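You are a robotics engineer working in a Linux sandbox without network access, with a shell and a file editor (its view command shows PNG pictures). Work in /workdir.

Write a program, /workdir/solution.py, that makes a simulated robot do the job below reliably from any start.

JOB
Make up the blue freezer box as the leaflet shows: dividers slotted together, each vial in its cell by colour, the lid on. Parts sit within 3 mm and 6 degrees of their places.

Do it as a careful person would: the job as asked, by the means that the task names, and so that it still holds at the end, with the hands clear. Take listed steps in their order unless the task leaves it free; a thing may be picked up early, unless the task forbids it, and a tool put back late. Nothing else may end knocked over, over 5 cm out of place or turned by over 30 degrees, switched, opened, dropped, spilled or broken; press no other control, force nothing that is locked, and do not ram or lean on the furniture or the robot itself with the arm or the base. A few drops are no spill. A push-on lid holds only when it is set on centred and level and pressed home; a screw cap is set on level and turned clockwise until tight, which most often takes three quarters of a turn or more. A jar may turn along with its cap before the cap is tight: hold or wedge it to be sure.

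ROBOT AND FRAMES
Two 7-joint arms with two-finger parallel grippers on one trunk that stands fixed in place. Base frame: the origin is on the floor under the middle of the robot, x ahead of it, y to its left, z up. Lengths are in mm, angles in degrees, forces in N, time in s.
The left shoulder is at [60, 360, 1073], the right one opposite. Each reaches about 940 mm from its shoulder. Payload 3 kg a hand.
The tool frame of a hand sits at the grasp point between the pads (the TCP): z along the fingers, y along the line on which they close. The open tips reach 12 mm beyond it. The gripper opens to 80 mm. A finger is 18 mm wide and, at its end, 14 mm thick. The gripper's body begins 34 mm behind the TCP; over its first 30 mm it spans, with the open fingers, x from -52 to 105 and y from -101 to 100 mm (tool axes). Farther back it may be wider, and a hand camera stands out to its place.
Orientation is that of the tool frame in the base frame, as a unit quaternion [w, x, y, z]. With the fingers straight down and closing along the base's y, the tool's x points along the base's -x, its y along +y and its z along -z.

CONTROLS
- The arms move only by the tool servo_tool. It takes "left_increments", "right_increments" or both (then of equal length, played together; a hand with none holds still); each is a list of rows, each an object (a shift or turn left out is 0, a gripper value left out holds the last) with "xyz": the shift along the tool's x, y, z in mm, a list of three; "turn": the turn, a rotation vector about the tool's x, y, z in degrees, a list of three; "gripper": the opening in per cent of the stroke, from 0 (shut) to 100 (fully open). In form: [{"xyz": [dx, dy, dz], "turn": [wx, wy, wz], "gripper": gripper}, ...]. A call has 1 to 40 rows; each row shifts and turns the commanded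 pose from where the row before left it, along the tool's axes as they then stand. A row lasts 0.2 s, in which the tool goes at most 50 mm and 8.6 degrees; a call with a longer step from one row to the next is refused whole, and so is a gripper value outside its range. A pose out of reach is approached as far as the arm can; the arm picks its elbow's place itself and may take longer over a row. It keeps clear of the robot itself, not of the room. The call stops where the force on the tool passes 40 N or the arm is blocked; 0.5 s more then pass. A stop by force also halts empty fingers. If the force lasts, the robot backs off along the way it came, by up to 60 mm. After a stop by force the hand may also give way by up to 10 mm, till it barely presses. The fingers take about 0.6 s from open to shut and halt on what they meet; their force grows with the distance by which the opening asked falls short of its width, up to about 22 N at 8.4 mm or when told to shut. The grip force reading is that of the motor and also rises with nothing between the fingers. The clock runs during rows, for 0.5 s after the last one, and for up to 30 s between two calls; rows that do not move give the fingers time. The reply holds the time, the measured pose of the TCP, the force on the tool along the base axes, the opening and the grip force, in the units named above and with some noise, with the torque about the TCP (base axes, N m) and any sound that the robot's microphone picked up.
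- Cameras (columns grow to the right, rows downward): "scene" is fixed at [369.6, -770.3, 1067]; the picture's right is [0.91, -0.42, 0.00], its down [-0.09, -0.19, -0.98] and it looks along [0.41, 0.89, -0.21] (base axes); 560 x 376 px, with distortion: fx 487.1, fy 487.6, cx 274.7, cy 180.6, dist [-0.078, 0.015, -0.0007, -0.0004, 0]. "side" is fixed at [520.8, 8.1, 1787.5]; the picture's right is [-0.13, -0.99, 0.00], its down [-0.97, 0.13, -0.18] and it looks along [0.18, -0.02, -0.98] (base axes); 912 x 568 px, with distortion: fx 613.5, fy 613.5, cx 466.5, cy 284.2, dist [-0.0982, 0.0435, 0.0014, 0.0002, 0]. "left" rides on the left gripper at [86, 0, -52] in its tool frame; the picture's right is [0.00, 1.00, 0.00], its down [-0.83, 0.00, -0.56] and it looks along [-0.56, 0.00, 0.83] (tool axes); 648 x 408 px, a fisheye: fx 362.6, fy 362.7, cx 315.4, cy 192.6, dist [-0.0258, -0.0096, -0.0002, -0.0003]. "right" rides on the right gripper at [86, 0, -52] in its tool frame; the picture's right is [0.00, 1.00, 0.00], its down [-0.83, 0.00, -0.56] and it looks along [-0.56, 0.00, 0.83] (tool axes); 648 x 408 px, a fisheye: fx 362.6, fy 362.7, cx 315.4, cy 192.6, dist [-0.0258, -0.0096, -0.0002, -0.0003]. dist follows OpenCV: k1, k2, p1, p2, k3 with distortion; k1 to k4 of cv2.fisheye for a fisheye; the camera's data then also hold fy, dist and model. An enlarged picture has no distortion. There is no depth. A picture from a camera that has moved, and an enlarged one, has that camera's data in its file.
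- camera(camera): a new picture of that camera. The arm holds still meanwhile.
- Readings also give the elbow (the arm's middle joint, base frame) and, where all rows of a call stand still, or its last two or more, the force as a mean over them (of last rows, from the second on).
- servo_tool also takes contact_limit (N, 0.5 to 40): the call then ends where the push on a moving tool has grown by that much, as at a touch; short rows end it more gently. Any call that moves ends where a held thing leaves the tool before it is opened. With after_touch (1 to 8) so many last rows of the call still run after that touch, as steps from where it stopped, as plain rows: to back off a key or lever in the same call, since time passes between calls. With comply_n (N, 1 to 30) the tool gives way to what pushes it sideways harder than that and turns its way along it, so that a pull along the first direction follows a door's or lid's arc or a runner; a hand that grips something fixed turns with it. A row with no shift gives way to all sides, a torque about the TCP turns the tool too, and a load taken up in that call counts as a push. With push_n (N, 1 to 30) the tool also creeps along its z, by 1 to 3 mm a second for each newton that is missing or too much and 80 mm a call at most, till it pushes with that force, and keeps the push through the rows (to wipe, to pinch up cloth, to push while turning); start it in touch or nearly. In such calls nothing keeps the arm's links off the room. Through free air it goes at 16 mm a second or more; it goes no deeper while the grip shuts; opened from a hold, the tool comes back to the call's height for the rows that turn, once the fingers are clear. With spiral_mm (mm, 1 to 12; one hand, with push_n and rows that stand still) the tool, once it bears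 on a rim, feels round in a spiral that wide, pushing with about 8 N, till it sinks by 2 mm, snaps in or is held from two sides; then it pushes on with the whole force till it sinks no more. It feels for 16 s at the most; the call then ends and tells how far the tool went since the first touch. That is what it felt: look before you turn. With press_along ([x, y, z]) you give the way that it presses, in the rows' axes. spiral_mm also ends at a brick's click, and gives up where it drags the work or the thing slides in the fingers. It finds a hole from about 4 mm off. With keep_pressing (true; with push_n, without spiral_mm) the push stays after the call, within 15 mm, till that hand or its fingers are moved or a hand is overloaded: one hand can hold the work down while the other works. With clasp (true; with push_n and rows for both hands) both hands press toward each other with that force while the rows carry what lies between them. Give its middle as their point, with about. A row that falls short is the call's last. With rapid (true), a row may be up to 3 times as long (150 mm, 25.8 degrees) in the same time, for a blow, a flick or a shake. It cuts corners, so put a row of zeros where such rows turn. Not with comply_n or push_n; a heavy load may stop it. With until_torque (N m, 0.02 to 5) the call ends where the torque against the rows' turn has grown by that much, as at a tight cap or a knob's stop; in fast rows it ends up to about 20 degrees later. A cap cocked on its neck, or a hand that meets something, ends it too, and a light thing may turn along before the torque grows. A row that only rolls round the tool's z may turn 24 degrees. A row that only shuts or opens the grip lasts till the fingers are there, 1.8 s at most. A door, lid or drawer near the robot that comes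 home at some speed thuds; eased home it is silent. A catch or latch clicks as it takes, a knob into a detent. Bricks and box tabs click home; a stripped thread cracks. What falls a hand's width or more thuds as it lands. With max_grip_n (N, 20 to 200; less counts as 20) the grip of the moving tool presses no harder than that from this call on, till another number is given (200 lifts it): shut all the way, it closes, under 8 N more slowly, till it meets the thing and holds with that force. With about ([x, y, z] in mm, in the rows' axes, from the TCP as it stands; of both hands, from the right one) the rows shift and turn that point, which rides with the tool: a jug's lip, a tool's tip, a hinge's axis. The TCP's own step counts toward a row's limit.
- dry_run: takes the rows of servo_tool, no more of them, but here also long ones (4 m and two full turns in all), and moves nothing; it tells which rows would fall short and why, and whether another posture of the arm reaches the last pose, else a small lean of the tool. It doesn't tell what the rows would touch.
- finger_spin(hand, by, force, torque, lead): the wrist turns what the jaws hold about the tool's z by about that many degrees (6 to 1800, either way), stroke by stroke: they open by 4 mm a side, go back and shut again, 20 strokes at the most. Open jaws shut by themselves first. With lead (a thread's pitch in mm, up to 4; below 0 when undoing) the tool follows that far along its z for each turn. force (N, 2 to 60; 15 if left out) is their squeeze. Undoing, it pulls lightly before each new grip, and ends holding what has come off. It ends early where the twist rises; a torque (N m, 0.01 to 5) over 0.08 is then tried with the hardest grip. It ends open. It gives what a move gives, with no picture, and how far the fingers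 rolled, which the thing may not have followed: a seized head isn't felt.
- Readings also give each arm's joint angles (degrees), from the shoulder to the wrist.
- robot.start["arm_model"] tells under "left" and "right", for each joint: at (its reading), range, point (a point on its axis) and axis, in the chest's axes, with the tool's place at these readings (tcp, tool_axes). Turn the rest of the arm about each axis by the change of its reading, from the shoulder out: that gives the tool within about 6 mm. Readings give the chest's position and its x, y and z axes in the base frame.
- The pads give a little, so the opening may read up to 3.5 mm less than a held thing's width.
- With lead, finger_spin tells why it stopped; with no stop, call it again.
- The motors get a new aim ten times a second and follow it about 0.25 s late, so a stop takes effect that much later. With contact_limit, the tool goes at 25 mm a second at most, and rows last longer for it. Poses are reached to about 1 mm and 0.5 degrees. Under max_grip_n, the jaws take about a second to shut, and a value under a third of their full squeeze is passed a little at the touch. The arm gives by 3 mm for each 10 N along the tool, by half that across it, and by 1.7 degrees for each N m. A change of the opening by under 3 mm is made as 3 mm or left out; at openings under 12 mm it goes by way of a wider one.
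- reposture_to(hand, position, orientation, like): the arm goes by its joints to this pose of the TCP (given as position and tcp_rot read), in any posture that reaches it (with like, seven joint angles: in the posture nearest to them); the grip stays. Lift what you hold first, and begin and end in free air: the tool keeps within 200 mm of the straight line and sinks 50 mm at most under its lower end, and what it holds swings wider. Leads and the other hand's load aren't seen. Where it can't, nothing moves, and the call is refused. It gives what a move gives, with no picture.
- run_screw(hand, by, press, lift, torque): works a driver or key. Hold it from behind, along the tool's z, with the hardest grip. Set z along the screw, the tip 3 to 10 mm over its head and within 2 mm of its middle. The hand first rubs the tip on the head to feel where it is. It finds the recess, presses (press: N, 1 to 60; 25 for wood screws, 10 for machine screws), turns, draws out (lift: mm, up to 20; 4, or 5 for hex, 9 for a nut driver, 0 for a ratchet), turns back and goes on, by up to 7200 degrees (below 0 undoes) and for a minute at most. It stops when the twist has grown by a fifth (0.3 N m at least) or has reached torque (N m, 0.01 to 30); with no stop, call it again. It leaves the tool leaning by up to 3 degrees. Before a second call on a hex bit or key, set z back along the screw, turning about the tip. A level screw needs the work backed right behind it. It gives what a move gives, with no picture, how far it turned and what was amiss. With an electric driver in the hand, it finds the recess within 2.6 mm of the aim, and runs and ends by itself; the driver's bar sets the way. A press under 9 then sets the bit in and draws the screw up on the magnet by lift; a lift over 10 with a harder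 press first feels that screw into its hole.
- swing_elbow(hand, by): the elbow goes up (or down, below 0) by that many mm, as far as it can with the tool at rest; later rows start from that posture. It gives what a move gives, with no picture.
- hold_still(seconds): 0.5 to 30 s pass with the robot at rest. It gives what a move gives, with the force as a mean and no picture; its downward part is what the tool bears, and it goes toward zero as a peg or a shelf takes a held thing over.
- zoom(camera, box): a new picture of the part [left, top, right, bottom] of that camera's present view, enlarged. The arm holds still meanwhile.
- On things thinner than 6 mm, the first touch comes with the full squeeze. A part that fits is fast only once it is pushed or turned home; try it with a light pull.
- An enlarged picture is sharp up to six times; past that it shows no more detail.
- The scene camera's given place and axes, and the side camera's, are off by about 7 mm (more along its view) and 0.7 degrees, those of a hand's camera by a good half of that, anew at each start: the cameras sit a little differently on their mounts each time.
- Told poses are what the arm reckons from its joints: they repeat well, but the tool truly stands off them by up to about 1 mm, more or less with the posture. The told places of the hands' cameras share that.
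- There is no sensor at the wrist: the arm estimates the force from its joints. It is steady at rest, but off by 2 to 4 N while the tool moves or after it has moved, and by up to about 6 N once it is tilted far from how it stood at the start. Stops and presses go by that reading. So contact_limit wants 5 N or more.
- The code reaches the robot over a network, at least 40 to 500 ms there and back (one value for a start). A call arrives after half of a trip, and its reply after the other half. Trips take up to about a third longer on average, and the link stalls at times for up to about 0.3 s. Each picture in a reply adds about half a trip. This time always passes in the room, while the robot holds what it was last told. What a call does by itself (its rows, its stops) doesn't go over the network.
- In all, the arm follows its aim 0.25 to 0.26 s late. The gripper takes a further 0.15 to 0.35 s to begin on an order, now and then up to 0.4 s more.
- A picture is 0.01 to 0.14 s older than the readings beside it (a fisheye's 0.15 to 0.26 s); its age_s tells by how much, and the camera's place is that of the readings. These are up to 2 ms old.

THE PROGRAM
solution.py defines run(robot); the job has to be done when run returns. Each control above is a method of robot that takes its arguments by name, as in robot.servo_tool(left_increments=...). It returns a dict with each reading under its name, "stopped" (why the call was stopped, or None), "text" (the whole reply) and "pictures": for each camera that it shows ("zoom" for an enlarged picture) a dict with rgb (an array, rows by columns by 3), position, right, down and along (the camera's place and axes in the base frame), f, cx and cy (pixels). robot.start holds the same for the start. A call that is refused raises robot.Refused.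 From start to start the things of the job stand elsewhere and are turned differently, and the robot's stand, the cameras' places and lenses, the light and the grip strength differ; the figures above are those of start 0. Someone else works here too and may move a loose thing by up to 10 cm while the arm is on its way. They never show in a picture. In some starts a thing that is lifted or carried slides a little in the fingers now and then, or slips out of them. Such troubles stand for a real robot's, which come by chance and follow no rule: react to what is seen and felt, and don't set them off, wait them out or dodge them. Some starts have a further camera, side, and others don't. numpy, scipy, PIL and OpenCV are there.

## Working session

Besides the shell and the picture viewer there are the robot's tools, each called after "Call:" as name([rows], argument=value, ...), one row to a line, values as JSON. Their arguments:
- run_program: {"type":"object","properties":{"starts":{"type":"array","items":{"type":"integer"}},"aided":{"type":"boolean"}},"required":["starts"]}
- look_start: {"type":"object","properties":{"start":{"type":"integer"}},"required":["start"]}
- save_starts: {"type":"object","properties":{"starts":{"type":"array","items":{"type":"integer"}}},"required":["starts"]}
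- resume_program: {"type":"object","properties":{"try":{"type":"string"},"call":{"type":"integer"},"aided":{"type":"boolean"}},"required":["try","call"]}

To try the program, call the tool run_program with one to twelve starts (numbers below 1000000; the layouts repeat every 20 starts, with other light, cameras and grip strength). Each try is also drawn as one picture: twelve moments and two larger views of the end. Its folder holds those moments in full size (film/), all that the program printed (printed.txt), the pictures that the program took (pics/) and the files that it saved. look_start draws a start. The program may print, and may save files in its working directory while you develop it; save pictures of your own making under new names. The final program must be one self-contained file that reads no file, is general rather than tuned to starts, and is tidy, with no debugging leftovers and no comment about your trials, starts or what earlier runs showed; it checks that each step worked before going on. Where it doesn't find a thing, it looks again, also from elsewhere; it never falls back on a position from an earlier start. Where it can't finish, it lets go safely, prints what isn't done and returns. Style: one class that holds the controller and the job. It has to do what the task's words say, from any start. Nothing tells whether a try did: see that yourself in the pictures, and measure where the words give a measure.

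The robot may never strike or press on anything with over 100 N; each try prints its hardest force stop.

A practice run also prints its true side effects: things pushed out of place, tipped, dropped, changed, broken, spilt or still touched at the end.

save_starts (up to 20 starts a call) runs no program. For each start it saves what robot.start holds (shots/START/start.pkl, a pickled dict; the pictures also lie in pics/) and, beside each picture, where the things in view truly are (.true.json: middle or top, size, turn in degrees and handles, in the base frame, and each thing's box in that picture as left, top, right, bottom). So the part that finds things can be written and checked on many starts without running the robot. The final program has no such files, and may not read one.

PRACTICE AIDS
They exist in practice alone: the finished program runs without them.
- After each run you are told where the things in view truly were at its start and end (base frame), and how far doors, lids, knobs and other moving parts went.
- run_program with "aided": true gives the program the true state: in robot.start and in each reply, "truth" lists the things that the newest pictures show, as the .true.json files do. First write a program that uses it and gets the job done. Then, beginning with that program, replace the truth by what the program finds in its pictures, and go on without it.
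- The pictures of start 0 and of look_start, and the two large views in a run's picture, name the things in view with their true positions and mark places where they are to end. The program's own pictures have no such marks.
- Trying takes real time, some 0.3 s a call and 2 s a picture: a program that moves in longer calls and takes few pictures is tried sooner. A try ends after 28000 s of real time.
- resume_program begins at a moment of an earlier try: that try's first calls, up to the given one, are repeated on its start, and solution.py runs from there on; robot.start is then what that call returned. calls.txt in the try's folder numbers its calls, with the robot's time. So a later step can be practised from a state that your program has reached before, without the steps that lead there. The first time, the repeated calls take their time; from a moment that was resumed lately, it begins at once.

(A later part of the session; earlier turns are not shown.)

```bash
cd /workdir; ls; wc -l src/*.py; cat build.sh; sed -n 1,430p src/a_core.py
```

```text
build.sh
dev
pics
runs
shots
solution.py
src
src_v1
start0
  848 src/a_core.py
  980 src/b_job.py
  100 src/z_dev.py
 1928 total
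#!/bin/bash
cd /workdir
if [ "$1" = final ]; then cat src/a_core.py src/b_job.py > solution.py; else cat src/a_core.py src/b_job.py src/z_dev.py $1 > solution.py; fi
python3 -c "import ast;ast.parse(open('/workdir/solution.py').read())"; wc -l solution.py
"""Make up the blue freezer box: long dividers, short dividers, vials, lid.

Every part has a small edge model that is fitted to the pictures of the hand
cameras. Over the box, the carrying hand and the free hand both look at the
part and the box, so each part is aimed by where it truly hangs in the fingers.
Lengths are in mm, angles in degrees; a pose is a 4 x 4 matrix in the base frame.
"""
import collections
import functools
import itertools
import math
from types import SimpleNamespace

import cv2
import numpy as np
from numpy.linalg import inv, norm
from scipy.optimize import least_squares
from scipy.spatial.transform import Rotation

HANDS = ("left", "right")
OTHER = {"left": "right", "right": "left"}


# ---------------------------------------------------------------- frames

def frame(position=(0, 0, 0), turn=(0, 0, 0)):
    pose = np.eye(4)
    pose[:3, :3] = cv2.Rodrigues(np.radians(np.asarray(turn, float)))[0]
    pose[:3, 3] = position
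    return pose


def spin(angle):
    return frame(turn=(0, 0, angle))


def raised(pose, height):
    return frame((0, 0, height)) @ pose


def moved(pose, points):
    return np.asarray(points, float) @ pose[:3, :3].T + pose[:3, 3]


def turn_of(pose):
    return Rotation.from_matrix(pose[:3, :3]).as_rotvec(degrees=True)


def share_of(step, share):
    return frame(step[:3, 3] * share, turn_of(step) * share)


def yaw_of(pose):
    return math.degrees(math.atan2(pose[1, 0], pose[0, 0]))


def lean_of(pose):
    return math.degrees(math.acos(np.clip(pose[2, 2], -1, 1)))


def level(pose):
    return frame(pose[:3, 3], (0, 0, yaw_of(pose)))


def along(axis, position):
    """A pose whose z is the axis and whose y is level."""
    lean = math.degrees(math.atan2(math.hypot(axis[0], axis[1]), axis[2]))
    heading = math.degrees(math.atan2(axis[1], axis[0]))
    return frame(position, (0, 0, heading)) @ frame(turn=(0, lean, 0))


# ---------------------------------------------------------------- the kit
# A thing's x is its length, its z is up and its origin lies in its underside
# (the box's on its inner floor).

PITCH = 22.5
BOX_INSIDE = (56.05, 33.55)
BOX_RIBS = (52.5, 30.0)
BOX_FLOOR = 22.0
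BOX_SHOULDER = 16.0
BOX_RIM = 30.0
BOARD_TOP = 10.0
DIVIDER_HEIGHT = 40.0
DIVIDER_THICKNESS = 2.5
VIAL_HEIGHT = 62.0
VIAL_RADIUS = 8.0
CAP_HEIGHT = 14.0
CAP_RADIUS = 8.65
LID_HEIGHT = 52.0
HANDLE_TOP = 66.0

# The leaflet's view from above, as cells to the right of and beyond the middle one.
PATTERN = {(0, 0): "green", (-1, 1): "red", (1, 1): "purple", (-2, 0): "yellow",
           (2, 0): "yellow", (-1, -1): "purple", (1, -1): "red"}
HOLDERS = (("long divider", 0, 32), ("long divider", 0, 70),
           ("short divider", 45, -50), ("short divider", -45, -50),
           ("short divider", 45, -10), ("short divider", -45, -10))
HUES = {"red": (-30, 15), "yellow": (34, 72), "green": (118, 185),
        "purple": (241, 305), "blue": (202, 237)}


def pieces(lines, longest=9.0):
    """Cuts lines into short pieces, as an array n x 2 x 3."""
    out = []
    for start, end in np.asarray(lines, float):
        marks = np.linspace(start, end, 1 + math.ceil(norm(end - start) / longest))
        out += zip(marks[:-1], marks[1:])
    return np.array(out).reshape(-1, 2, 3)


def outline(half_x, half_y, z, x=0, y=0, corner=3):
    a, b = half_x - corner, half_y - corner
    return ([[(x - a, y + s * half_y, z), (x + a, y + s * half_y, z)] for s in (-1, 1)]
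            + [[(x + s * half_x, y - b, z), (x + s * half_x, y + b, z)] for s in (-1, 1)])


def uprights(half_x, half_y, low, high):
    return [[(x, y, low), (x, y, high)] for x in (-half_x, half_x) for y in (-half_y, half_y)]


def cuboid(half_x, half_y, low, high, x=0, y=0):
    return [(x - half_x, y - half_y, low), (x + half_x, y + half_y, high)]


def walls(half_x, half_y, high, inner=BOX_INSIDE):
    """Four solids from the inner half sizes out to these."""
    x, y = inner
    return ([cuboid(half_x, (half_y - y) / 2, 0, high, 0, s * (half_y + y) / 2) for s in (-1, 1)]
            + [cuboid((half_x - x) / 2, half_y, 0, high, s * (half_x + x) / 2) for s in (-1, 1)])


def shape(lines, solids, middle, rough=(), clear=(), longest=9.0):
    """Rough lines serve the search only; clear solids hide nothing."""
    every = np.array(list(solids) + list(clear), float)
    return SimpleNamespace(
        edges=pieces(lines, longest), rough=pieces(rough), middle=np.array([0, 0, middle], float),
        opaque=np.array(solids, float), solids=every,
        corners=np.array(list(itertools.product(*zip(every[:, 0].min(0), every[:, 1].max(0))))))


def divider_shape(half, slots, slots_up):
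    def z(height):
        return height if slots_up else DIVIDER_HEIGHT - height

    thick = DIVIDER_THICKNESS / 2
    ends = [-half] + [s + side for s in slots for side in (-1.65, 1.65)] + [half]
    flat = [((-half + 2, z(0)), (half - 2, z(0)))]
    solids = [cuboid(half, thick, *sorted((z(0), z(19.5))))]
    for left, right in zip(ends[::2], ends[1::2]):
        flat.append(((left + 2, z(40)), (right - 2, z(40))))
        flat += [((x, z(2 if abs(x) == half else 21)), (x, z(36.5))) for x in (left, right)]
        solids.append(cuboid((right - left) / 2, thick, *sorted((z(19.5), z(40))),
                             (left + right) / 2))
    lines = [[(x, y, height) for x, height in line] for line in flat for y in (-thick, thick)]
    return shape(lines, solids, 30)


def kit_shapes():
    holders = [(60 if kind == "long divider" else 37.5, 6, x, y) for kind, x, y in HOLDERS]
    return {
        "box": shape(
            outline(58.25, 35.75, BOX_RIM) + outline(*BOX_INSIDE, BOX_RIM)
            + outline(55.25, 32.75, BOX_RIM - 0.8) + outline(61.5, 39, BOX_SHOULDER - 0.2),
            walls(58.25, 35.75, BOX_RIM) + walls(61.5, 39, BOX_SHOULDER - 0.2)
            + walls(75.75, 55.6, 6) + [cuboid(75.75, 55.6, -BOX_FLOOR, -1)],
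            BOX_RIM, rough=outline(75.75, 55.6, 6) + outline(62, 39.5, 6),
            clear=walls(*BOX_INSIDE, BOX_RIM, BOX_RIBS)),
        "long divider": divider_shape(54.7, PITCH * np.arange(-1.5, 2), True),
        "short divider": divider_shape(32.2, PITCH * np.arange(-0.5, 1), False),
        "vial": shape([], [cuboid(7.5, 7.5, 0, VIAL_HEIGHT)], VIAL_HEIGHT - CAP_HEIGHT / 2),
        "lid": shape(
            outline(61.5, 39, LID_HEIGHT) + outline(61.5, 39, 0) + uprights(61.5, 39, 3, 49)
            + 2 * (outline(21.6, 5.6, HANDLE_TOP - 0.4, corner=1.5)
                   + outline(21.6, 5.6, LID_HEIGHT + 0.4, corner=1.5)
                   + uprights(21.6, 5.6, LID_HEIGHT + 2, HANDLE_TOP - 2)),
            [cuboid(21.6, 5.6, LID_HEIGHT, HANDLE_TOP - 0.4)], 59,
            clear=[cuboid(61.5, 39, 0, LID_HEIGHT)]),
        "divider board": shape(
            outline(95, 90, BOARD_TOP)
            + [line for a, b, x, y in holders for line in outline(a, b, 22, x, y)],
            [cuboid(95, 90, 0, BOARD_TOP)] + [cuboid(a, b, 0, 22, x, y) for a, b, x, y in holders],
            BOARD_TOP, longest=15),
        "vial board": shape(
            outline(85, 100, BOARD_TOP) + outline(76, 33, 30, 0, -47),
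            [cuboid(85, 100, 0, BOARD_TOP), cuboid(76, 33, 0, 30, 0, -47)], BOARD_TOP, longest=15),
        "leaflet": shape(outline(210, 148.5, 0), [cuboid(210, 148.5, -10, 0)], 0, longest=25),
    }


SHAPES = kit_shapes()
DIVIDERS = ("long divider", "short divider")
PARTS = DIVIDERS + ("vial", "lid")


def thing(kind, pose, colour=None):
    """Its share is how much of its edges showed when it was last fitted to pictures."""
    return SimpleNamespace(kind=kind, pose=pose, colour=colour, shape=SHAPES[kind], share=0.0)


def without(items, *apart):
    return [item for item in items if all(item is not other for other in apart)]


def name_of(item):
    return f"{item.colour} vial" if item.kind == "vial" else item.kind


def twins_of(kind):
    """The turns after which a part looks the same."""
    return [spin(angle) for angle in range(0, 360, 15 if kind == "vial" else 180)]


def middle_of(item):
    return moved(item.pose, item.shape.middle)


def vial_edges(eye):
    """The outline of a vial as it shows from a point in its own frame."""
    heading, away = math.atan2(eye[1], eye[0]), math.hypot(eye[0], eye[1])
    neck = VIAL_HEIGHT - CAP_HEIGHT

    def point(radius, angle, z):
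        return radius * math.cos(heading + angle), radius * math.sin(heading + angle), z

    lines = []
    for radius, low, high in ((VIAL_RADIUS, 1.5, neck), (CAP_RADIUS, neck, VIAL_HEIGHT)):
        side = math.acos(min(1.0, radius / away))
        top = high - 1
        if high == neck and eye[2] > neck:
            top -= 3.5 * (eye[2] - neck) / away
        if top > low + 3:
            lines += [[point(radius, s * side, low + 1), point(radius, s * side, top)]
                      for s in (-1, 1)]
    for radius, z, whole in ((VIAL_RADIUS, 0, eye[2] < 0), (CAP_RADIUS, neck, False),
                             (CAP_RADIUS, VIAL_HEIGHT, eye[2] > VIAL_HEIGHT)):
        if z == 0 and away < 0.25 * eye[2]:
            continue
        angles = np.radians(np.arange(-180, 181, 30) if whole else np.arange(-75, 76, 30))
        lines += [[point(1.02 * radius, a, z), point(1.02 * radius, b, z)]
                  for a, b in zip(angles[:-1], angles[1:])]
    return pieces(lines, 7.0)


# ---------------------------------------------------------------- the hand
# In the tool frame.

STROKE = 80.0
PLAY = 10.0
FINGERS_DOWN = frame(turn=(0, 180, 0))
PAD_CORNERS = [(-9, 0, 9), (-6, 0, 12), (6, 0, 12), (9, 0, 9)]
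CAMERA = frame((86, 0, -52), (0, -34.2, 0)) @ spin(90)


def finger_solids(opening):
    parts = ((9, 0, 14, -5.5, 9), (6, 0, 14, 9, 12), (9.5, 8, 18, -9, -5.5),
             (10, 10, 21.5, -15, -9), (11, 10, 25.5, -36, -15))
    return [cuboid(x, (outer - inner) / 2, low, high, 0, s * (opening + inner + outer) / 2)
            for x, inner, outer, low, high in parts for s in (-1, 1)]


PALM_SOLIDS = [cuboid(17, 101, -40, -34), cuboid(23, 101, -128, -40), cuboid(44, 44, -210, -105),
               cuboid(12, 17, -84, -46, -42), cuboid(5, 16, -85, -49, 93),
               cuboid(12, 16, -78, -58, 93), cuboid(19, 16, -73, -65, 92),
               cuboid(25, 6, -100, -72, 50)]
HAND_BALLS = np.array([(0, y, z, 36) for y in (-75, -25, 25, 75) for z in (-60, -103)]
                      + [(0, y, -12, 24) for y in (-42, -14, 14, 42)]
                      + [(85, 0, -68, 30), (-35, 0, -65, 30), (45, 0, -88, 22), (0, 0, -150, 50)])
LINK_RADIUS = 62.0
FOREARM_BULGE = (40, 55, 60)


def surface_points(solids, spacing):
    points = []
    for low, high in np.asarray(solids, float):
        axes = [np.linspace(a, b, 1 + math.ceil((b - a) / spacing)) for a, b in zip(low, high)]
        grid = np.stack(np.meshgrid(*axes), -1).reshape(-1, 3)
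        points.append(grid[((grid == low) | (grid == high)).any(1)])
    return np.vstack(points)


PALM_POINTS = surface_points(PALM_SOLIDS, 11.0)
SHUT_FINGER_POINTS = surface_points(finger_solids(0.01), 4.0)


@functools.cache
def hand_points(*openings):
    return np.vstack([PALM_POINTS] + [SHUT_FINGER_POINTS + np.sign(SHUT_FINGER_POINTS)
                                      * (0, opening / 2, 0) for opening in openings])


def hand_solids(opening):
    return np.array(finger_solids(opening) + PALM_SOLIDS)


def beyond(over):
    return (norm(np.maximum(over, 0), axis=-1) + np.minimum(over.max(-1), 0)).min(1)


def outside(points, solids):
    return beyond(np.maximum(solids[:, 0] - points[:, None], points[:, None] - solids[:, 1]))


def distances(points, item):
    """How far each point lies outside of the thing; below zero inside."""
    local = moved(inv(item.pose), points)
    if item.kind != "vial":
        return outside(local, item.shape.solids)
    return beyond(np.stack([np.hypot(local[:, 0], local[:, 1]) - CAP_RADIUS,
                            np.abs(local[:, 2] - VIAL_HEIGHT / 2) - VIAL_HEIGHT / 2], -1)[:, None])


def clearance(points, things, bench, radii=0.0, enough=15.0):
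    """The least distance from balls at the points to the things and the bench, up to enough."""
    radii = np.broadcast_to(radii, len(points))
    least, reach = min(enough, (points[:, 2] - radii).min() - bench), enough + radii.max()
    for item in things:
        corners = moved(item.pose, item.shape.corners)
        near = ((points > corners.min(0) - reach) & (points < corners.max(0) + reach)).all(1)
        if near.any():
            least = min(least, (distances(points[near], item) - radii[near]).min())
    return least


def grasp_at(place, depth, tilt, width, cost, pinch=False, askew=0):
    """A hold whose pads, tilted in their plane, reach that deep below the place's x-y plane.

    For more reach the pads may come askew: they turn the part to themselves as they shut.
    """
    tool = frame(turn=(0, tilt, 0)) @ FINGERS_DOWN
    tips = -moved(tool, PAD_CORNERS)[:, 2].min()
    return SimpleNamespace(pose=place @ raised(tool, tips - depth), width=width, pinch=pinch,
                           askew=frame(turn=(askew, 0, 0)), cost=cost + abs(tilt) / 60 + abs(askew))


def divider_grasps(kind):
    """By its faces from any edge, or, to take it up when it lies flat, pinched by two edges."""
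    half = SHAPES[kind].solids[0, 1, 0]
    tabs = PITCH * np.arange(-(half // PITCH), half // PITCH + 1)
    tops = [(frame((x, 0, DIVIDER_HEIGHT)), abs(x) / 15) for x in tabs]
    rims = tops + [(frame((x, 0, 0), (0, 180, 0)), 5 + abs(x) / 15) for x in tabs]
    rims += [(frame((s * half, 0, DIVIDER_HEIGHT / 2), (0, s * 90, 0)), 5) for s in (-1, 1)]
    spans = [(x, DIVIDER_HEIGHT / 2, 0, DIVIDER_HEIGHT) for x in tabs]
    spans += [(0, z, 90, 2 * half) for z in (10, 20, 30) if 2 * half + PLAY < STROKE]
    return ([grasp_at(rim, 12, tilt, DIVIDER_THICKNESS, cost)
             for rim, cost in rims for tilt in range(-60, 61, 15)]
            + [grasp_at(rim, 12, tilt, DIVIDER_THICKNESS, cost, askew=askew)
               for rim, cost in tops for tilt in range(-30, 31, 15) for askew in (-8, -4, 4, 8)]
            + [grasp_at(frame((x, 0, z), (90, 0, 0)) @ spin(turn + flip), DIVIDER_THICKNESS / 2,
                        tilt, width, 7 + abs(tilt) / 8, pinch=True)
               for x, z, turn, width in spans for flip in (0, 180)
               for tilt in (-24, -12, 0, 12, 24)])


def vial_grasps():
    """Round the cap from above; or, clear of what it lies on, from one side or by its ends."""
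    cap = frame(SHAPES["vial"].middle)
    return ([grasp_at(cap, 7.5, tilt, 2 * CAP_RADIUS, 0) for tilt in range(-45, 46, 15)]
            + [grasp_at(frame((0, 0, z), (0, s * 90, 0)), 5.2, -s * tilt, 2 * radius, cost)
               for z, radius, cost in ((cap[2, 3], CAP_RADIUS, 1), (35, VIAL_RADIUS, 2),
                                       (18, VIAL_RADIUS, 3))
               for s in (-1, 1) for tilt in (-15, 0, 15, 30, 37.5, 45, 52.5, 60)]
            + [grasp_at(frame((0, 0, VIAL_HEIGHT / 2), (0, 90, 0)) @ spin(turn), 5.2, tilt,
                        VIAL_HEIGHT, 6) for turn in (-90, 90) for tilt in (-30, -15, 0, 15, 30)])


def lid_grasps():
    return [grasp_at(frame((0, 0, HANDLE_TOP), (0, 0, turn)), 12.5, tilt, width, cost)
            for turn, width, cost in ((0, 12, 0), (90, 44, 1)) for tilt in range(-60, 61, 15)]


def usable(kind, grasps):
    return sorted((grasp for grasp in grasps
                   if distances(moved(grasp.pose, PALM_POINTS), thing(kind, np.eye(4))).min() > 4),
                  key=lambda grasp: grasp.cost)


GRASPS = {kind: usable(kind, grasps) for kind, grasps in zip(
    PARTS, [*map(divider_grasps, DIVIDERS), vial_grasps(), lid_grasps()])}


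# ---------------------------------------------------------------- pictures

def make_view(picture):
    told = np.eye(4)
    u, _, vt = np.linalg.svd(np.array([picture["right"], picture["down"], picture["along"]]).T)
    told[:3, :3], told[:3, 3] = u @ vt, picture["position"]
    rgb = np.ascontiguousarray(picture["rgb"][..., :3])
    return SimpleNamespace(
        rgb=rgb, told=told, pose=told, hands=[],
        tones=cv2.GaussianBlur(np.sqrt(rgb.astype(np.float32) + 8), (0, 0), 0.7),
        focal=np.array([picture["f"], picture.get("fy", picture["f"])]),
        centre=np.array([picture["cx"], picture["cy"]]), size=np.array(rgb.shape[1::-1]),
        fisheye=picture["dist"] if picture.get("model") == "fisheye" else None)


def remounted(view, mount):
    """The pose of a hand's view, corrected for how its camera truly sits."""
    return view.camera @ mount @ inv(view.camera) @ view.told


def fisheye_gain(view, angle):
    return 1 + sum(k * angle ** (2 * n + 2) for n, k in enumerate(view.fisheye))


def project(view, points):
    local = (np.asarray(points, float) - view.pose[:3, 3]) @ view.pose[:3, :3]
    if view.fisheye is None:
        scale = 1 / np.maximum(local[..., 2], 1.0)
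    else:
        off = np.hypot(local[..., 0], local[..., 1]) + 1e-9
        angle = np.minimum(np.arctan2(off, local[..., 2]), 1.5)
        scale = angle * fisheye_gain(view, angle) / off
    return view.centre + view.focal * local[..., :2] * scale[..., None]


def rays(view, pixels):
    flat = (np.asarray(pixels, float) - view.centre) / view.focal
    off = norm(flat, axis=-1, keepdims=True) + 1e-9
    angle = np.arctan(off)
    if view.fisheye is not None:
        for _ in range(8):
            angle = off / fisheye_gain(view, angle)
    return np.concatenate([flat / off * np.sin(angle), np.cos(angle)], -1) @ view.pose[:3, :3].T


def on_plane(view, pixels, height):
    way = rays(view, pixels)
    return view.pose[:3, 3] + way * (height - view.pose[2, 3]) / np.minimum(way[..., 2:], -0.05)
```

```bash
cd /workdir; sed -n 430,900p src/a_core.py
```

```text
def inside(view, pixels, margin=2):
    return ((pixels >= margin) & (pixels < view.size - margin)).all(-1)


def sample(image, pixels):
    grid = pixels.reshape(-1, pixels.shape[-2], 2).astype(np.float32)
    out = cv2.remap(image, grid[..., 0], grid[..., 1], cv2.INTER_CUBIC,
                    borderMode=cv2.BORDER_REPLICATE)
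    return out.reshape(pixels.shape[:-1] + image.shape[2:])


def hidden(view, points, things):
    """Which points have a thing or a hand between them and the camera."""
    out = np.zeros(len(points), bool)
    for pose, solids in [(item.pose, item.shape.opaque) for item in things] + view.hands:
        back = inv(pose)
        start = moved(back, points)[:, None]
        way = moved(back, view.pose[:3, 3]) - start + 1e-9
        way *= 1 - 25 / norm(way, axis=-1, keepdims=True)
        a, b = (solids[:, 0] + 0.12 - start) / way, (solids[:, 1] - 0.12 - start) / way
        enter, leave = np.minimum(a, b).max(-1), np.maximum(a, b).min(-1)
        out |= ((enter < leave) & (leave > 0) & (enter < 1)).any(1)
    return out


def visible_edges(view, item, others, rough=False):
    if item.kind == "vial":
        edges = vial_edges(moved(inv(item.pose), view.pose[:3, 3]))
    else:
        edges = np.vstack([item.shape.edges, item.shape.rough]) if rough else item.shape.edges
        others = others + [item]
    ends = moved(item.pose, edges)
    pixels = project(view, ends)
    keep = inside(view, pixels).all(1) & (norm(pixels[:, 1] - pixels[:, 0], axis=1) > 2)
    return edges[keep & ~hidden(view, ends.reshape(-1, 3), others).reshape(-1, 2).any(1)]


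def scan(view, ends, reach):
    """Looks across each piece for image edges, up to reach pixels to both sides."""
    shares = np.linspace(0.06, 0.94, 8)[:, None]
    line = project(view, ends[:, :1] + (ends[:, 1:] - ends[:, :1]) * shares)
    normal = (line[:, -1] - line[:, 0])[:, ::-1] * (-1, 1)
    normal /= norm(normal, axis=1, keepdims=True) + 1e-9
    offsets = 0.5 * np.arange(-2 * math.ceil(reach) - 2, 2 * math.ceil(reach) + 3)
    tones = sample(view.tones, line[:, :, None] + normal[:, None, None] * offsets[:, None]).mean(1)
    slope = norm(tones[:, 2:] - tones[:, :-2], axis=-1)
    before, at, after = slope[:, :-2], slope[:, 1:-1], slope[:, 2:]
    strength = np.where((at > before) & (at >= after), at ** 2 / (at ** 2 + 0.3 ** 2), 0)
    strength *= 0.7 + 0.3 * np.minimum(at / 2, 1)
    exact = offsets[2:-2] + 0.25 * (before - after) / np.minimum(before - 2 * at + after, -1e-6)
    return SimpleNamespace(normal=normal, offsets=offsets[2:-2], exact=exact, strength=strength)


def nudged(item, step):
    middle = item.shape.middle
    return item.pose @ frame(middle + step[:3], step[3:]) @ frame(-middle)


def slopes(view, item, edges):
    """Pixels that each piece moves for a unit step of the thing, as an array n x 2 x 6."""
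    points = edges.mean(1)
    here = project(view, moved(item.pose, points))
    return np.stack([project(view, moved(nudged(item, step), points)) - here
                     for step in 0.1 * np.eye(6)], -1) / 0.1


def search(views, item, others, spread):
    """Shifts the thing, within the spread, to where most of its edges meet image edges."""
    scans = []
    for view in views:
        edges = visible_edges(view, item, others, rough=True)
        if len(edges):
            gain = slopes(view, item, edges) * spread
            reach = min(90.0, 3 + 1.2 * np.percentile(norm(gain, axis=(1, 2)), 80))
            found = scan(view, moved(item.pose, edges), reach)
            scans.append((np.einsum("ni,nik->nk", found.normal, gain), found.strength))
    if not scans:
        return
    swing = np.maximum(np.sqrt((np.vstack([gain for gain, _ in scans]) ** 2).mean(0)), 0.5)
    random = np.random.default_rng(0)
    steps = np.vstack([np.zeros(6), random.normal(0, 0.5, (12000, 6))])
    for blur, keep in ((max(2.0, swing.max() / 8), 60), (max(1.5, swing.max() / 16), 25),
                       (1.3, 10), (0.9, 5), (0.9, 1)):
        score = -0.01 * (steps ** 2).sum(1)
        count = sum(len(gain) for gain, _ in scans)
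        for gain, strength in scans:
            wide, width = strength.copy(), strength.shape[1]
            for k in range(1, min(width, int(5 * blur))):
                fade = math.exp(-0.5 * (0.5 * k / blur) ** 2)
                wide[:, k:] = np.maximum(wide[:, k:], fade * strength[:, :-k])
                wide[:, :-k] = np.maximum(wide[:, :-k], fade * strength[:, k:])
            wide[:, [0, -1]] = 0
            index = np.clip(np.rint(2 * steps @ gain.T).astype(int) + width // 2, 0, width - 1)
            score += wide[np.arange(len(gain)), index].sum(1) / count
        best = steps[np.argsort(-score)[:keep]]
        jitter = random.normal(0, 1, (4000 // keep, keep, 6)) * np.minimum(0.7 * blur / swing, 0.4)
        steps = np.vstack([best, (best + jitter * random.random((4000 // keep, keep, 1)))
                           .reshape(-1, 6)])
    item.pose = nudged(item, best[0] * spread)


def match(view, item, others, reach):
    """The image edge that lies nearest to each visible piece."""
    edges = visible_edges(view, item, others)
    if not len(edges):
        return None
    found = scan(view, moved(item.pose, edges), reach)
    pick = (found.strength * np.exp(-2 * (found.offsets / reach) ** 2)).argmax(1)
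    rows = np.arange(len(edges))
    offset = found.exact[rows, pick].clip(-reach, reach)
    pixels = project(view, moved(item.pose, edges.mean(1))) + found.normal * offset[:, None]
    return SimpleNamespace(view=view, edges=edges, normal=found.normal, offset=offset,
                           pixels=pixels, strength=found.strength[rows, pick])


def fit(views, item, things, spread):
    """Fits the thing's pose to the views and tells the share of its edges that show there.

    The spread is how far it may be off along and about its own axes.
    """
    spread = np.asarray(spread, float)
    others = without(things, item)
    start = item.pose
    search(views, item, others, spread)
    search(views, item, others, np.minimum(spread, 0.5 + spread / 4))
    for reach in (3, 2, 2, 2):
        matches = [m for m in (match(view, item, others, reach) for view in views) if m]
        if not matches:
            return 0.0
        gain = np.vstack([np.einsum("ni,nik->nk", m.normal, slopes(m.view, item, m.edges))
                          for m in matches])
        offset = np.concatenate([m.offset for m in matches])
        strength = np.concatenate([m.strength for m in matches])
        gone = inv(start) @ item.pose
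        gone = np.r_[moved(gone, item.shape.middle) - item.shape.middle, turn_of(gone)]
        step, hold = np.zeros(6), (2 / spread) ** 2
        for _ in range(4):
            weight = strength / (1 + ((offset - gain @ step) / 0.7) ** 2)
            step = np.linalg.solve(gain.T * weight @ gain + np.diag(hold),
                                   gain.T @ (weight * offset) - hold * gone)
        item.pose = nudged(item, step)
    agree = np.minimum(2 * strength, 1) * np.exp(-0.5 * (offset - gain @ step) ** 2)
    item.share = agree.sum() / max(len(agree), 12)
    return item.share


def calibration(sightings, box):
    """The box's pose, each camera's seat on its hand and each hand's offset from its readings.

    They best explain the sightings: for each hand, views with the box's pose as seen in them.
    """
    middle = frame(SHAPES["box"].middle)

    def unpack(guess):
        hands = dict(zip(HANDS, guess[4:].reshape(2, 3, 3)))
        return (level(box) @ frame(guess[:3], (0, 0, guess[3])),
                {hand: frame(*hands[hand][:2]) for hand in HANDS},
                {hand: hands[hand][2] for hand in HANDS})

    def errors(guess):
        pose, mounts, offsets = unpack(guess)
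        out = [guess[4:] / np.tile((3, 3, 7, 0.3, 0.3, 0.3, 0.8, 0.8, 0.5), 2)]
        for hand in HANDS:
            for view, seen in sightings[hand]:
                camera = frame(offsets[hand]) @ remounted(view, mounts[hand])
                due, found = inv(camera) @ pose @ middle, inv(view.pose) @ seen @ middle
                out += [(due - found)[:3, 3] / (0.4, 0.4, 0.8),
                        turn_of(due @ inv(found)) / (0.4, 0.4, 0.15)]
        return np.concatenate(out)

    solution = least_squares(errors, np.zeros(22), loss="soft_l1", f_scale=1.5)
    misfit = np.abs(solution.fun)
    if max(misfit[:18].max(), np.percentile(misfit, 90)) > 4:
        raise RuntimeError("the pictures of the box do not agree")
    return unpack(solution.x)


def has_hue(hue, colour):
    low, high = HUES[colour]
    return (hue - low) % 360 < high - low


def colour_mask(rgb, colour):
    hue, saturation, value = cv2.split(cv2.cvtColor(
        cv2.GaussianBlur(rgb, (0, 0), 0.8).astype(np.float32) / 255, cv2.COLOR_RGB2HSV))
    strong = (saturation > 0.66) & (value > 0.1)
    if colour != "blue":
        strong |= saturation * value > 0.38
    return strong & has_hue(hue, colour)


def tinted(views, item, others):
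    """Whether a vial's cap or the lid's handle has its colour in a view that sees it."""
    point, votes = middle_of(item)[None], []
    for view in views:
        pixel = project(view, point)
        if inside(view, pixel)[0] and not hidden(view, point, others)[0]:
            grid = np.mgrid[-1:1:7j, -1:1:7j].T * 4 * view.focal / norm(point - view.pose[:3, 3])
            hue, saturation, _ = cv2.split(cv2.cvtColor(
                sample(view.rgb, pixel + grid).astype(np.float32) / 255, cv2.COLOR_RGB2HSV))
            votes.append((has_hue(hue, item.colour) & (saturation > 0.35)).mean() > 0.3)
    return any(votes) or not votes


def gleam(views, divider):
    """How many times as bright as the pictures on the whole a divider's upper edge is."""
    points = moved(divider.pose, [[(x, 0, DIVIDER_HEIGHT) for x in (-PITCH, 0, PITCH)]])
    return np.median([sample(view.rgb, project(view, points)).min(-1)
                      / (1 + np.median(view.rgb.min(-1))) for view in views])


def blobs(view, colour):
    """Patches of a colour, each with its outline, its ray and its solid angle."""
    mask = cv2.morphologyEx(colour_mask(view.rgb, colour).astype(np.uint8), cv2.MORPH_OPEN,
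                            np.ones((3, 3), np.uint8))
    out = []
    for contour in cv2.findContours(mask, cv2.RETR_EXTERNAL, cv2.CHAIN_APPROX_NONE)[0]:
        moments = cv2.moments(cv2.convexHull(contour))
        if moments["m00"] >= 12:
            centre = np.array([moments["m10"], moments["m01"]]) / moments["m00"]
            ray, right, below = rays(view, centre + np.array([(0, 0), (1, 0), (0, 1)]))
            area = (moments["m00"] + len(contour) / 2) * norm(np.cross(right - ray, below - ray))
            out.append(SimpleNamespace(view=view, contour=contour[:, 0], ray=ray, area=area))
    return out


def spots(views, colour, areas, miss):
    """Places where patches of a colour and of a size in square mm agree between views."""
    patches = [patch for view in views for patch in blobs(view, colour)]

    def crossing(group):
        across = [np.eye(3) - np.outer(p.ray, p.ray) for p in group]
        return np.linalg.solve(sum(across) + 1e-9 * np.eye(3),
                               sum(a @ p.view.pose[:3, 3] for a, p in zip(across, group)))

    def error(patch, point):
        way = point - patch.view.pose[:3, 3]
        sized = way @ patch.ray > 0 and areas[0] < patch.area * (way @ way) < areas[1]
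        return norm(np.cross(way, patch.ray)) if sized else np.inf

    found = []
    for pair in itertools.combinations(patches, 2):
        if pair[0].view is pair[1].view or pair[0].ray @ pair[1].ray > 0.99:
            continue
        point = crossing(pair)
        if max(error(patch, point) for patch in pair) < miss:
            nearest = [min((p for p in patches if p.view is view), default=None,
                           key=lambda p: error(p, point)) for view in views]
            group = [p for p in nearest if p and error(p, point) < 1.5 * miss]
            point = crossing(group)
            found.append(SimpleNamespace(point=point, patches=group, rank=sum(
                max(0.0, 1 - error(p, point) / (3 * miss)) for p in group)))
    return sorted(found, key=lambda spot: -spot.rank)


def distinct(found):
    """Drops the spots that rest on patches which better spots have used."""
    used, out = set(), []
    for spot in found:
        if sum(id(patch) not in used for patch in spot.patches) >= 2:
            used.update(map(id, spot.patches))
            out.append(spot)
    return out


def long_way(spot):
    """The heading of the longer side of a spot's outline seen from above."""
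    sides = []
    for patch in spot.patches:
        flat = on_plane(patch.view, patch.contour, spot.point[2])[:, :2].astype(np.float32)
        _, (width, height), angle = cv2.minAreaRect(flat)
        sides.append(np.exp(2j * math.radians(angle if width > height else angle + 90)))
    return math.degrees(np.angle(sum(sides))) / 2


def warmth(rgb):
    return (rgb[..., 0] - rgb[..., 2]) / (rgb[..., 0] + rgb[..., 2] + 40) / 0.08


def whiteness(rgb):
    white = rgb.min(-1) / np.percentile(rgb.min(-1), 97)
    return np.maximum(white, 0.75) / 0.1


def brightness(rgb):
    return np.log(rgb.min(-1) + 20) / 0.12


def face_guesses(views, half, feature, start, reach, count):
    """Poses of a rectangle that has more of the feature than its margin all round.

    They lie within the reach of the start: shifts in x, y and z, and turns about z, y and x.
    """
    scale = math.sqrt(min(half))
    rim = pieces(outline(*half, 0), max(half) / 2.5).mean(1)
    outward = np.sign(rim) * (np.abs(rim) > np.r_[half, 1] - 1e-6)
    bands = np.stack([rim + outward * scale * width for width in (-0.53, -1.57, 0.53, 1.57)])
    maps = [feature(cv2.GaussianBlur(view.rgb.astype(np.float32), (0, 0), 1.2)) for view in views]

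    def turns(trials):
        return Rotation.from_euler("ZYX", trials[..., 3:], degrees=True).as_matrix() @ start[:3, :3]

    def score(trials):
        points = (np.einsum("nij,bkj->nbki", turns(trials), bands)
                  + trials[:, None, None, :3] + start[:3, 3])
        total = 0
        for view, values in zip(views, maps):
            pixels = project(view, points)
            column, row = np.moveaxis(np.rint(pixels).clip(0, view.size - 1).astype(int), -1, 0)
            value = values[row, column]
            total += ((value[:, :2] - value[:, 2:]).clip(-1, 1).mean(1)
                      * inside(view, pixels).all(1)).mean(1)
        return total

    random = np.random.default_rng(0)
    trials = random.uniform(-1, 1, (1000 * np.count_nonzero(reach) ** 2 + 8000, 6)) * reach
    cell = np.r_[np.full(3, 1.7 * scale), 20]
    step = np.minimum(np.r_[np.full(3, 1.1 * scale), 7, 10, 20], reach)
    for keep in (600, 400, 200, 100, 100):
        scores = np.concatenate([score(part) for part in np.array_split(trials, 30)])
        trials = trials[np.argsort(-scores)[:8 * keep]]
        firsts = np.unique(np.rint(trials[:, :4] / cell), axis=0, return_index=True)[1]
        best = trials[np.sort(firsts)[:keep]]
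        trials = np.vstack([best] + [best + random.normal(0, step, best.shape) for _ in range(12)])
        step = 0.7 * step
    guesses = []
    for trial in best:
        if all(norm((trial - other)[:4] / cell) > 1.2 for other in guesses):
            guesses.append(trial)
    return [frame(start[:3, 3] + trial[:3], turn_of(turns(trial))) for trial in guesses[:count]]


# ---------------------------------------------------------------- the arm

def make_arm(model, chest):
    axes = np.array(model["axis"], float)
    tool = np.eye(4)
    u, _, vt = np.linalg.svd(np.array(model["tool_axes"]).T)
    tool[:3, :3], tool[:3, 3] = u @ vt, model["tcp"]
    return SimpleNamespace(
        at=np.array(model["at"]), limits=np.array(model["range"]), chest=chest, tool=tool,
        points=np.array(model["point"], float), axes=axes / norm(axes, axis=1, keepdims=True))


def forward(arm, joints):
    """The tool's pose and each joint's point and axis."""
    pose, points, axes = arm.chest, [], []
    for point, axis, angle in zip(arm.points, arm.axes, joints - arm.at):
        points.append(moved(pose, point))
        axes.append(pose[:3, :3] @ axis)
        link = frame(turn=axis * angle)
        link[:3, 3] = point - link[:3, :3] @ point
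        pose = pose @ link
    return pose @ arm.tool, np.array(points), np.array(axes)


def stretch(arm, tool):
    """About how far the wrist is from the shoulder at this pose of the tool."""
    way = moved(arm.chest, arm.points[0]) - (tool[:3, 3] - 207 * tool[:3, 2])
    lengthwise = way @ tool[:3, 2]
    return math.hypot(lengthwise, norm(way - lengthwise * tool[:3, 2]) - 88)


def inverse(arm, tool):
    """Joint angles with the elbow up and room to each limit, or None."""
    way = tool[:3, 3] - moved(arm.chest, arm.points[0])
    heading = math.degrees(math.atan2(way[1], way[0])) * arm.axes[0, 2]
    rest = np.array([heading, 20, 0, 110, 0, 50, 0.0])
    pull = np.array([0.3, 0.05, 1, 0.05, 0.3, 0.05, 0]) ** 2
    low, high = arm.limits[:, 0] + 8, arm.limits[:, 1] - 8
    low[3] = 36
    joints = rest.copy()
    pose, _, axes = forward(arm, joints)
    joints[6] = math.degrees(math.atan2(np.cross(pose[:3, 1], tool[:3, 1]) @ axes[6],
                                        pose[:3, 1] @ tool[:3, 1]))
    for count in range(45):
        pose, points, axes = forward(arm, joints)
        error = np.r_[(tool[:3, 3] - pose[:3, 3]) / 300,
                      cv2.Rodrigues(tool[:3, :3] @ pose[:3, :3].T)[0].ravel()]
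        if count > 14 and norm(error) < 5e-4:
            middle = arm.limits[6].mean()
            joints[6] = (joints[6] - middle + 180) % 360 - 180 + middle
            return joints if low[6] < joints[6] < high[6] else None
        gain = np.vstack([np.cross(axes, pose[:3, 3] - points).T / 300, axes.T])
        weight = pull * (0.02 if count < 14 else 0)
        step = np.linalg.solve(gain.T @ gain + np.diag(weight + 5e-4),
                               gain.T @ error + weight * np.radians(rest - joints))
        joints += np.degrees(step) * min(1, 0.4 / (np.abs(step).max() + 1e-9))
        joints[:6] = joints[:6].clip(low[:6], high[:6])
    return None


def arm_balls(arm, joints):
    """The centres and radii of balls that wrap the arm and the hand."""
    tool, points, axes = forward(arm, joints)
    forearm = np.linspace(points[3], points[4], 7)
    links = np.vstack([np.linspace(points[0], points[3], 4), forearm,
                       forearm[-3:] - np.outer(FOREARM_BULGE, axes[5]),
                       np.linspace(points[4], points[6], 3)])
    return (np.vstack([links, moved(tool, HAND_BALLS[:, :3])]),
            np.r_[np.full(len(links), LINK_RADIUS), HAND_BALLS[:, 3]])


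def links_of(balls):
    centres, radii = balls
    return centres[radii == LINK_RADIUS], radii[radii == LINK_RADIUS]


def gap_between(one, other):
    return (norm(one[0][:, None] - other[0], axis=-1) - one[1][:, None] - other[1]).min()


def aiming(target, distance, heading, slant, roll=0):
    """The tool pose whose camera looks at the target, slant degrees off straight down."""
    tool = (spin(heading) @ frame(turn=(0, 34.2 - slant, 0)) @ FINGERS_DOWN
            @ frame(turn=roll * CAMERA[:3, 2]))
    camera = tool @ CAMERA
    return frame(target - distance * camera[:3, 2] - camera[:3, 3]) @ tool
```

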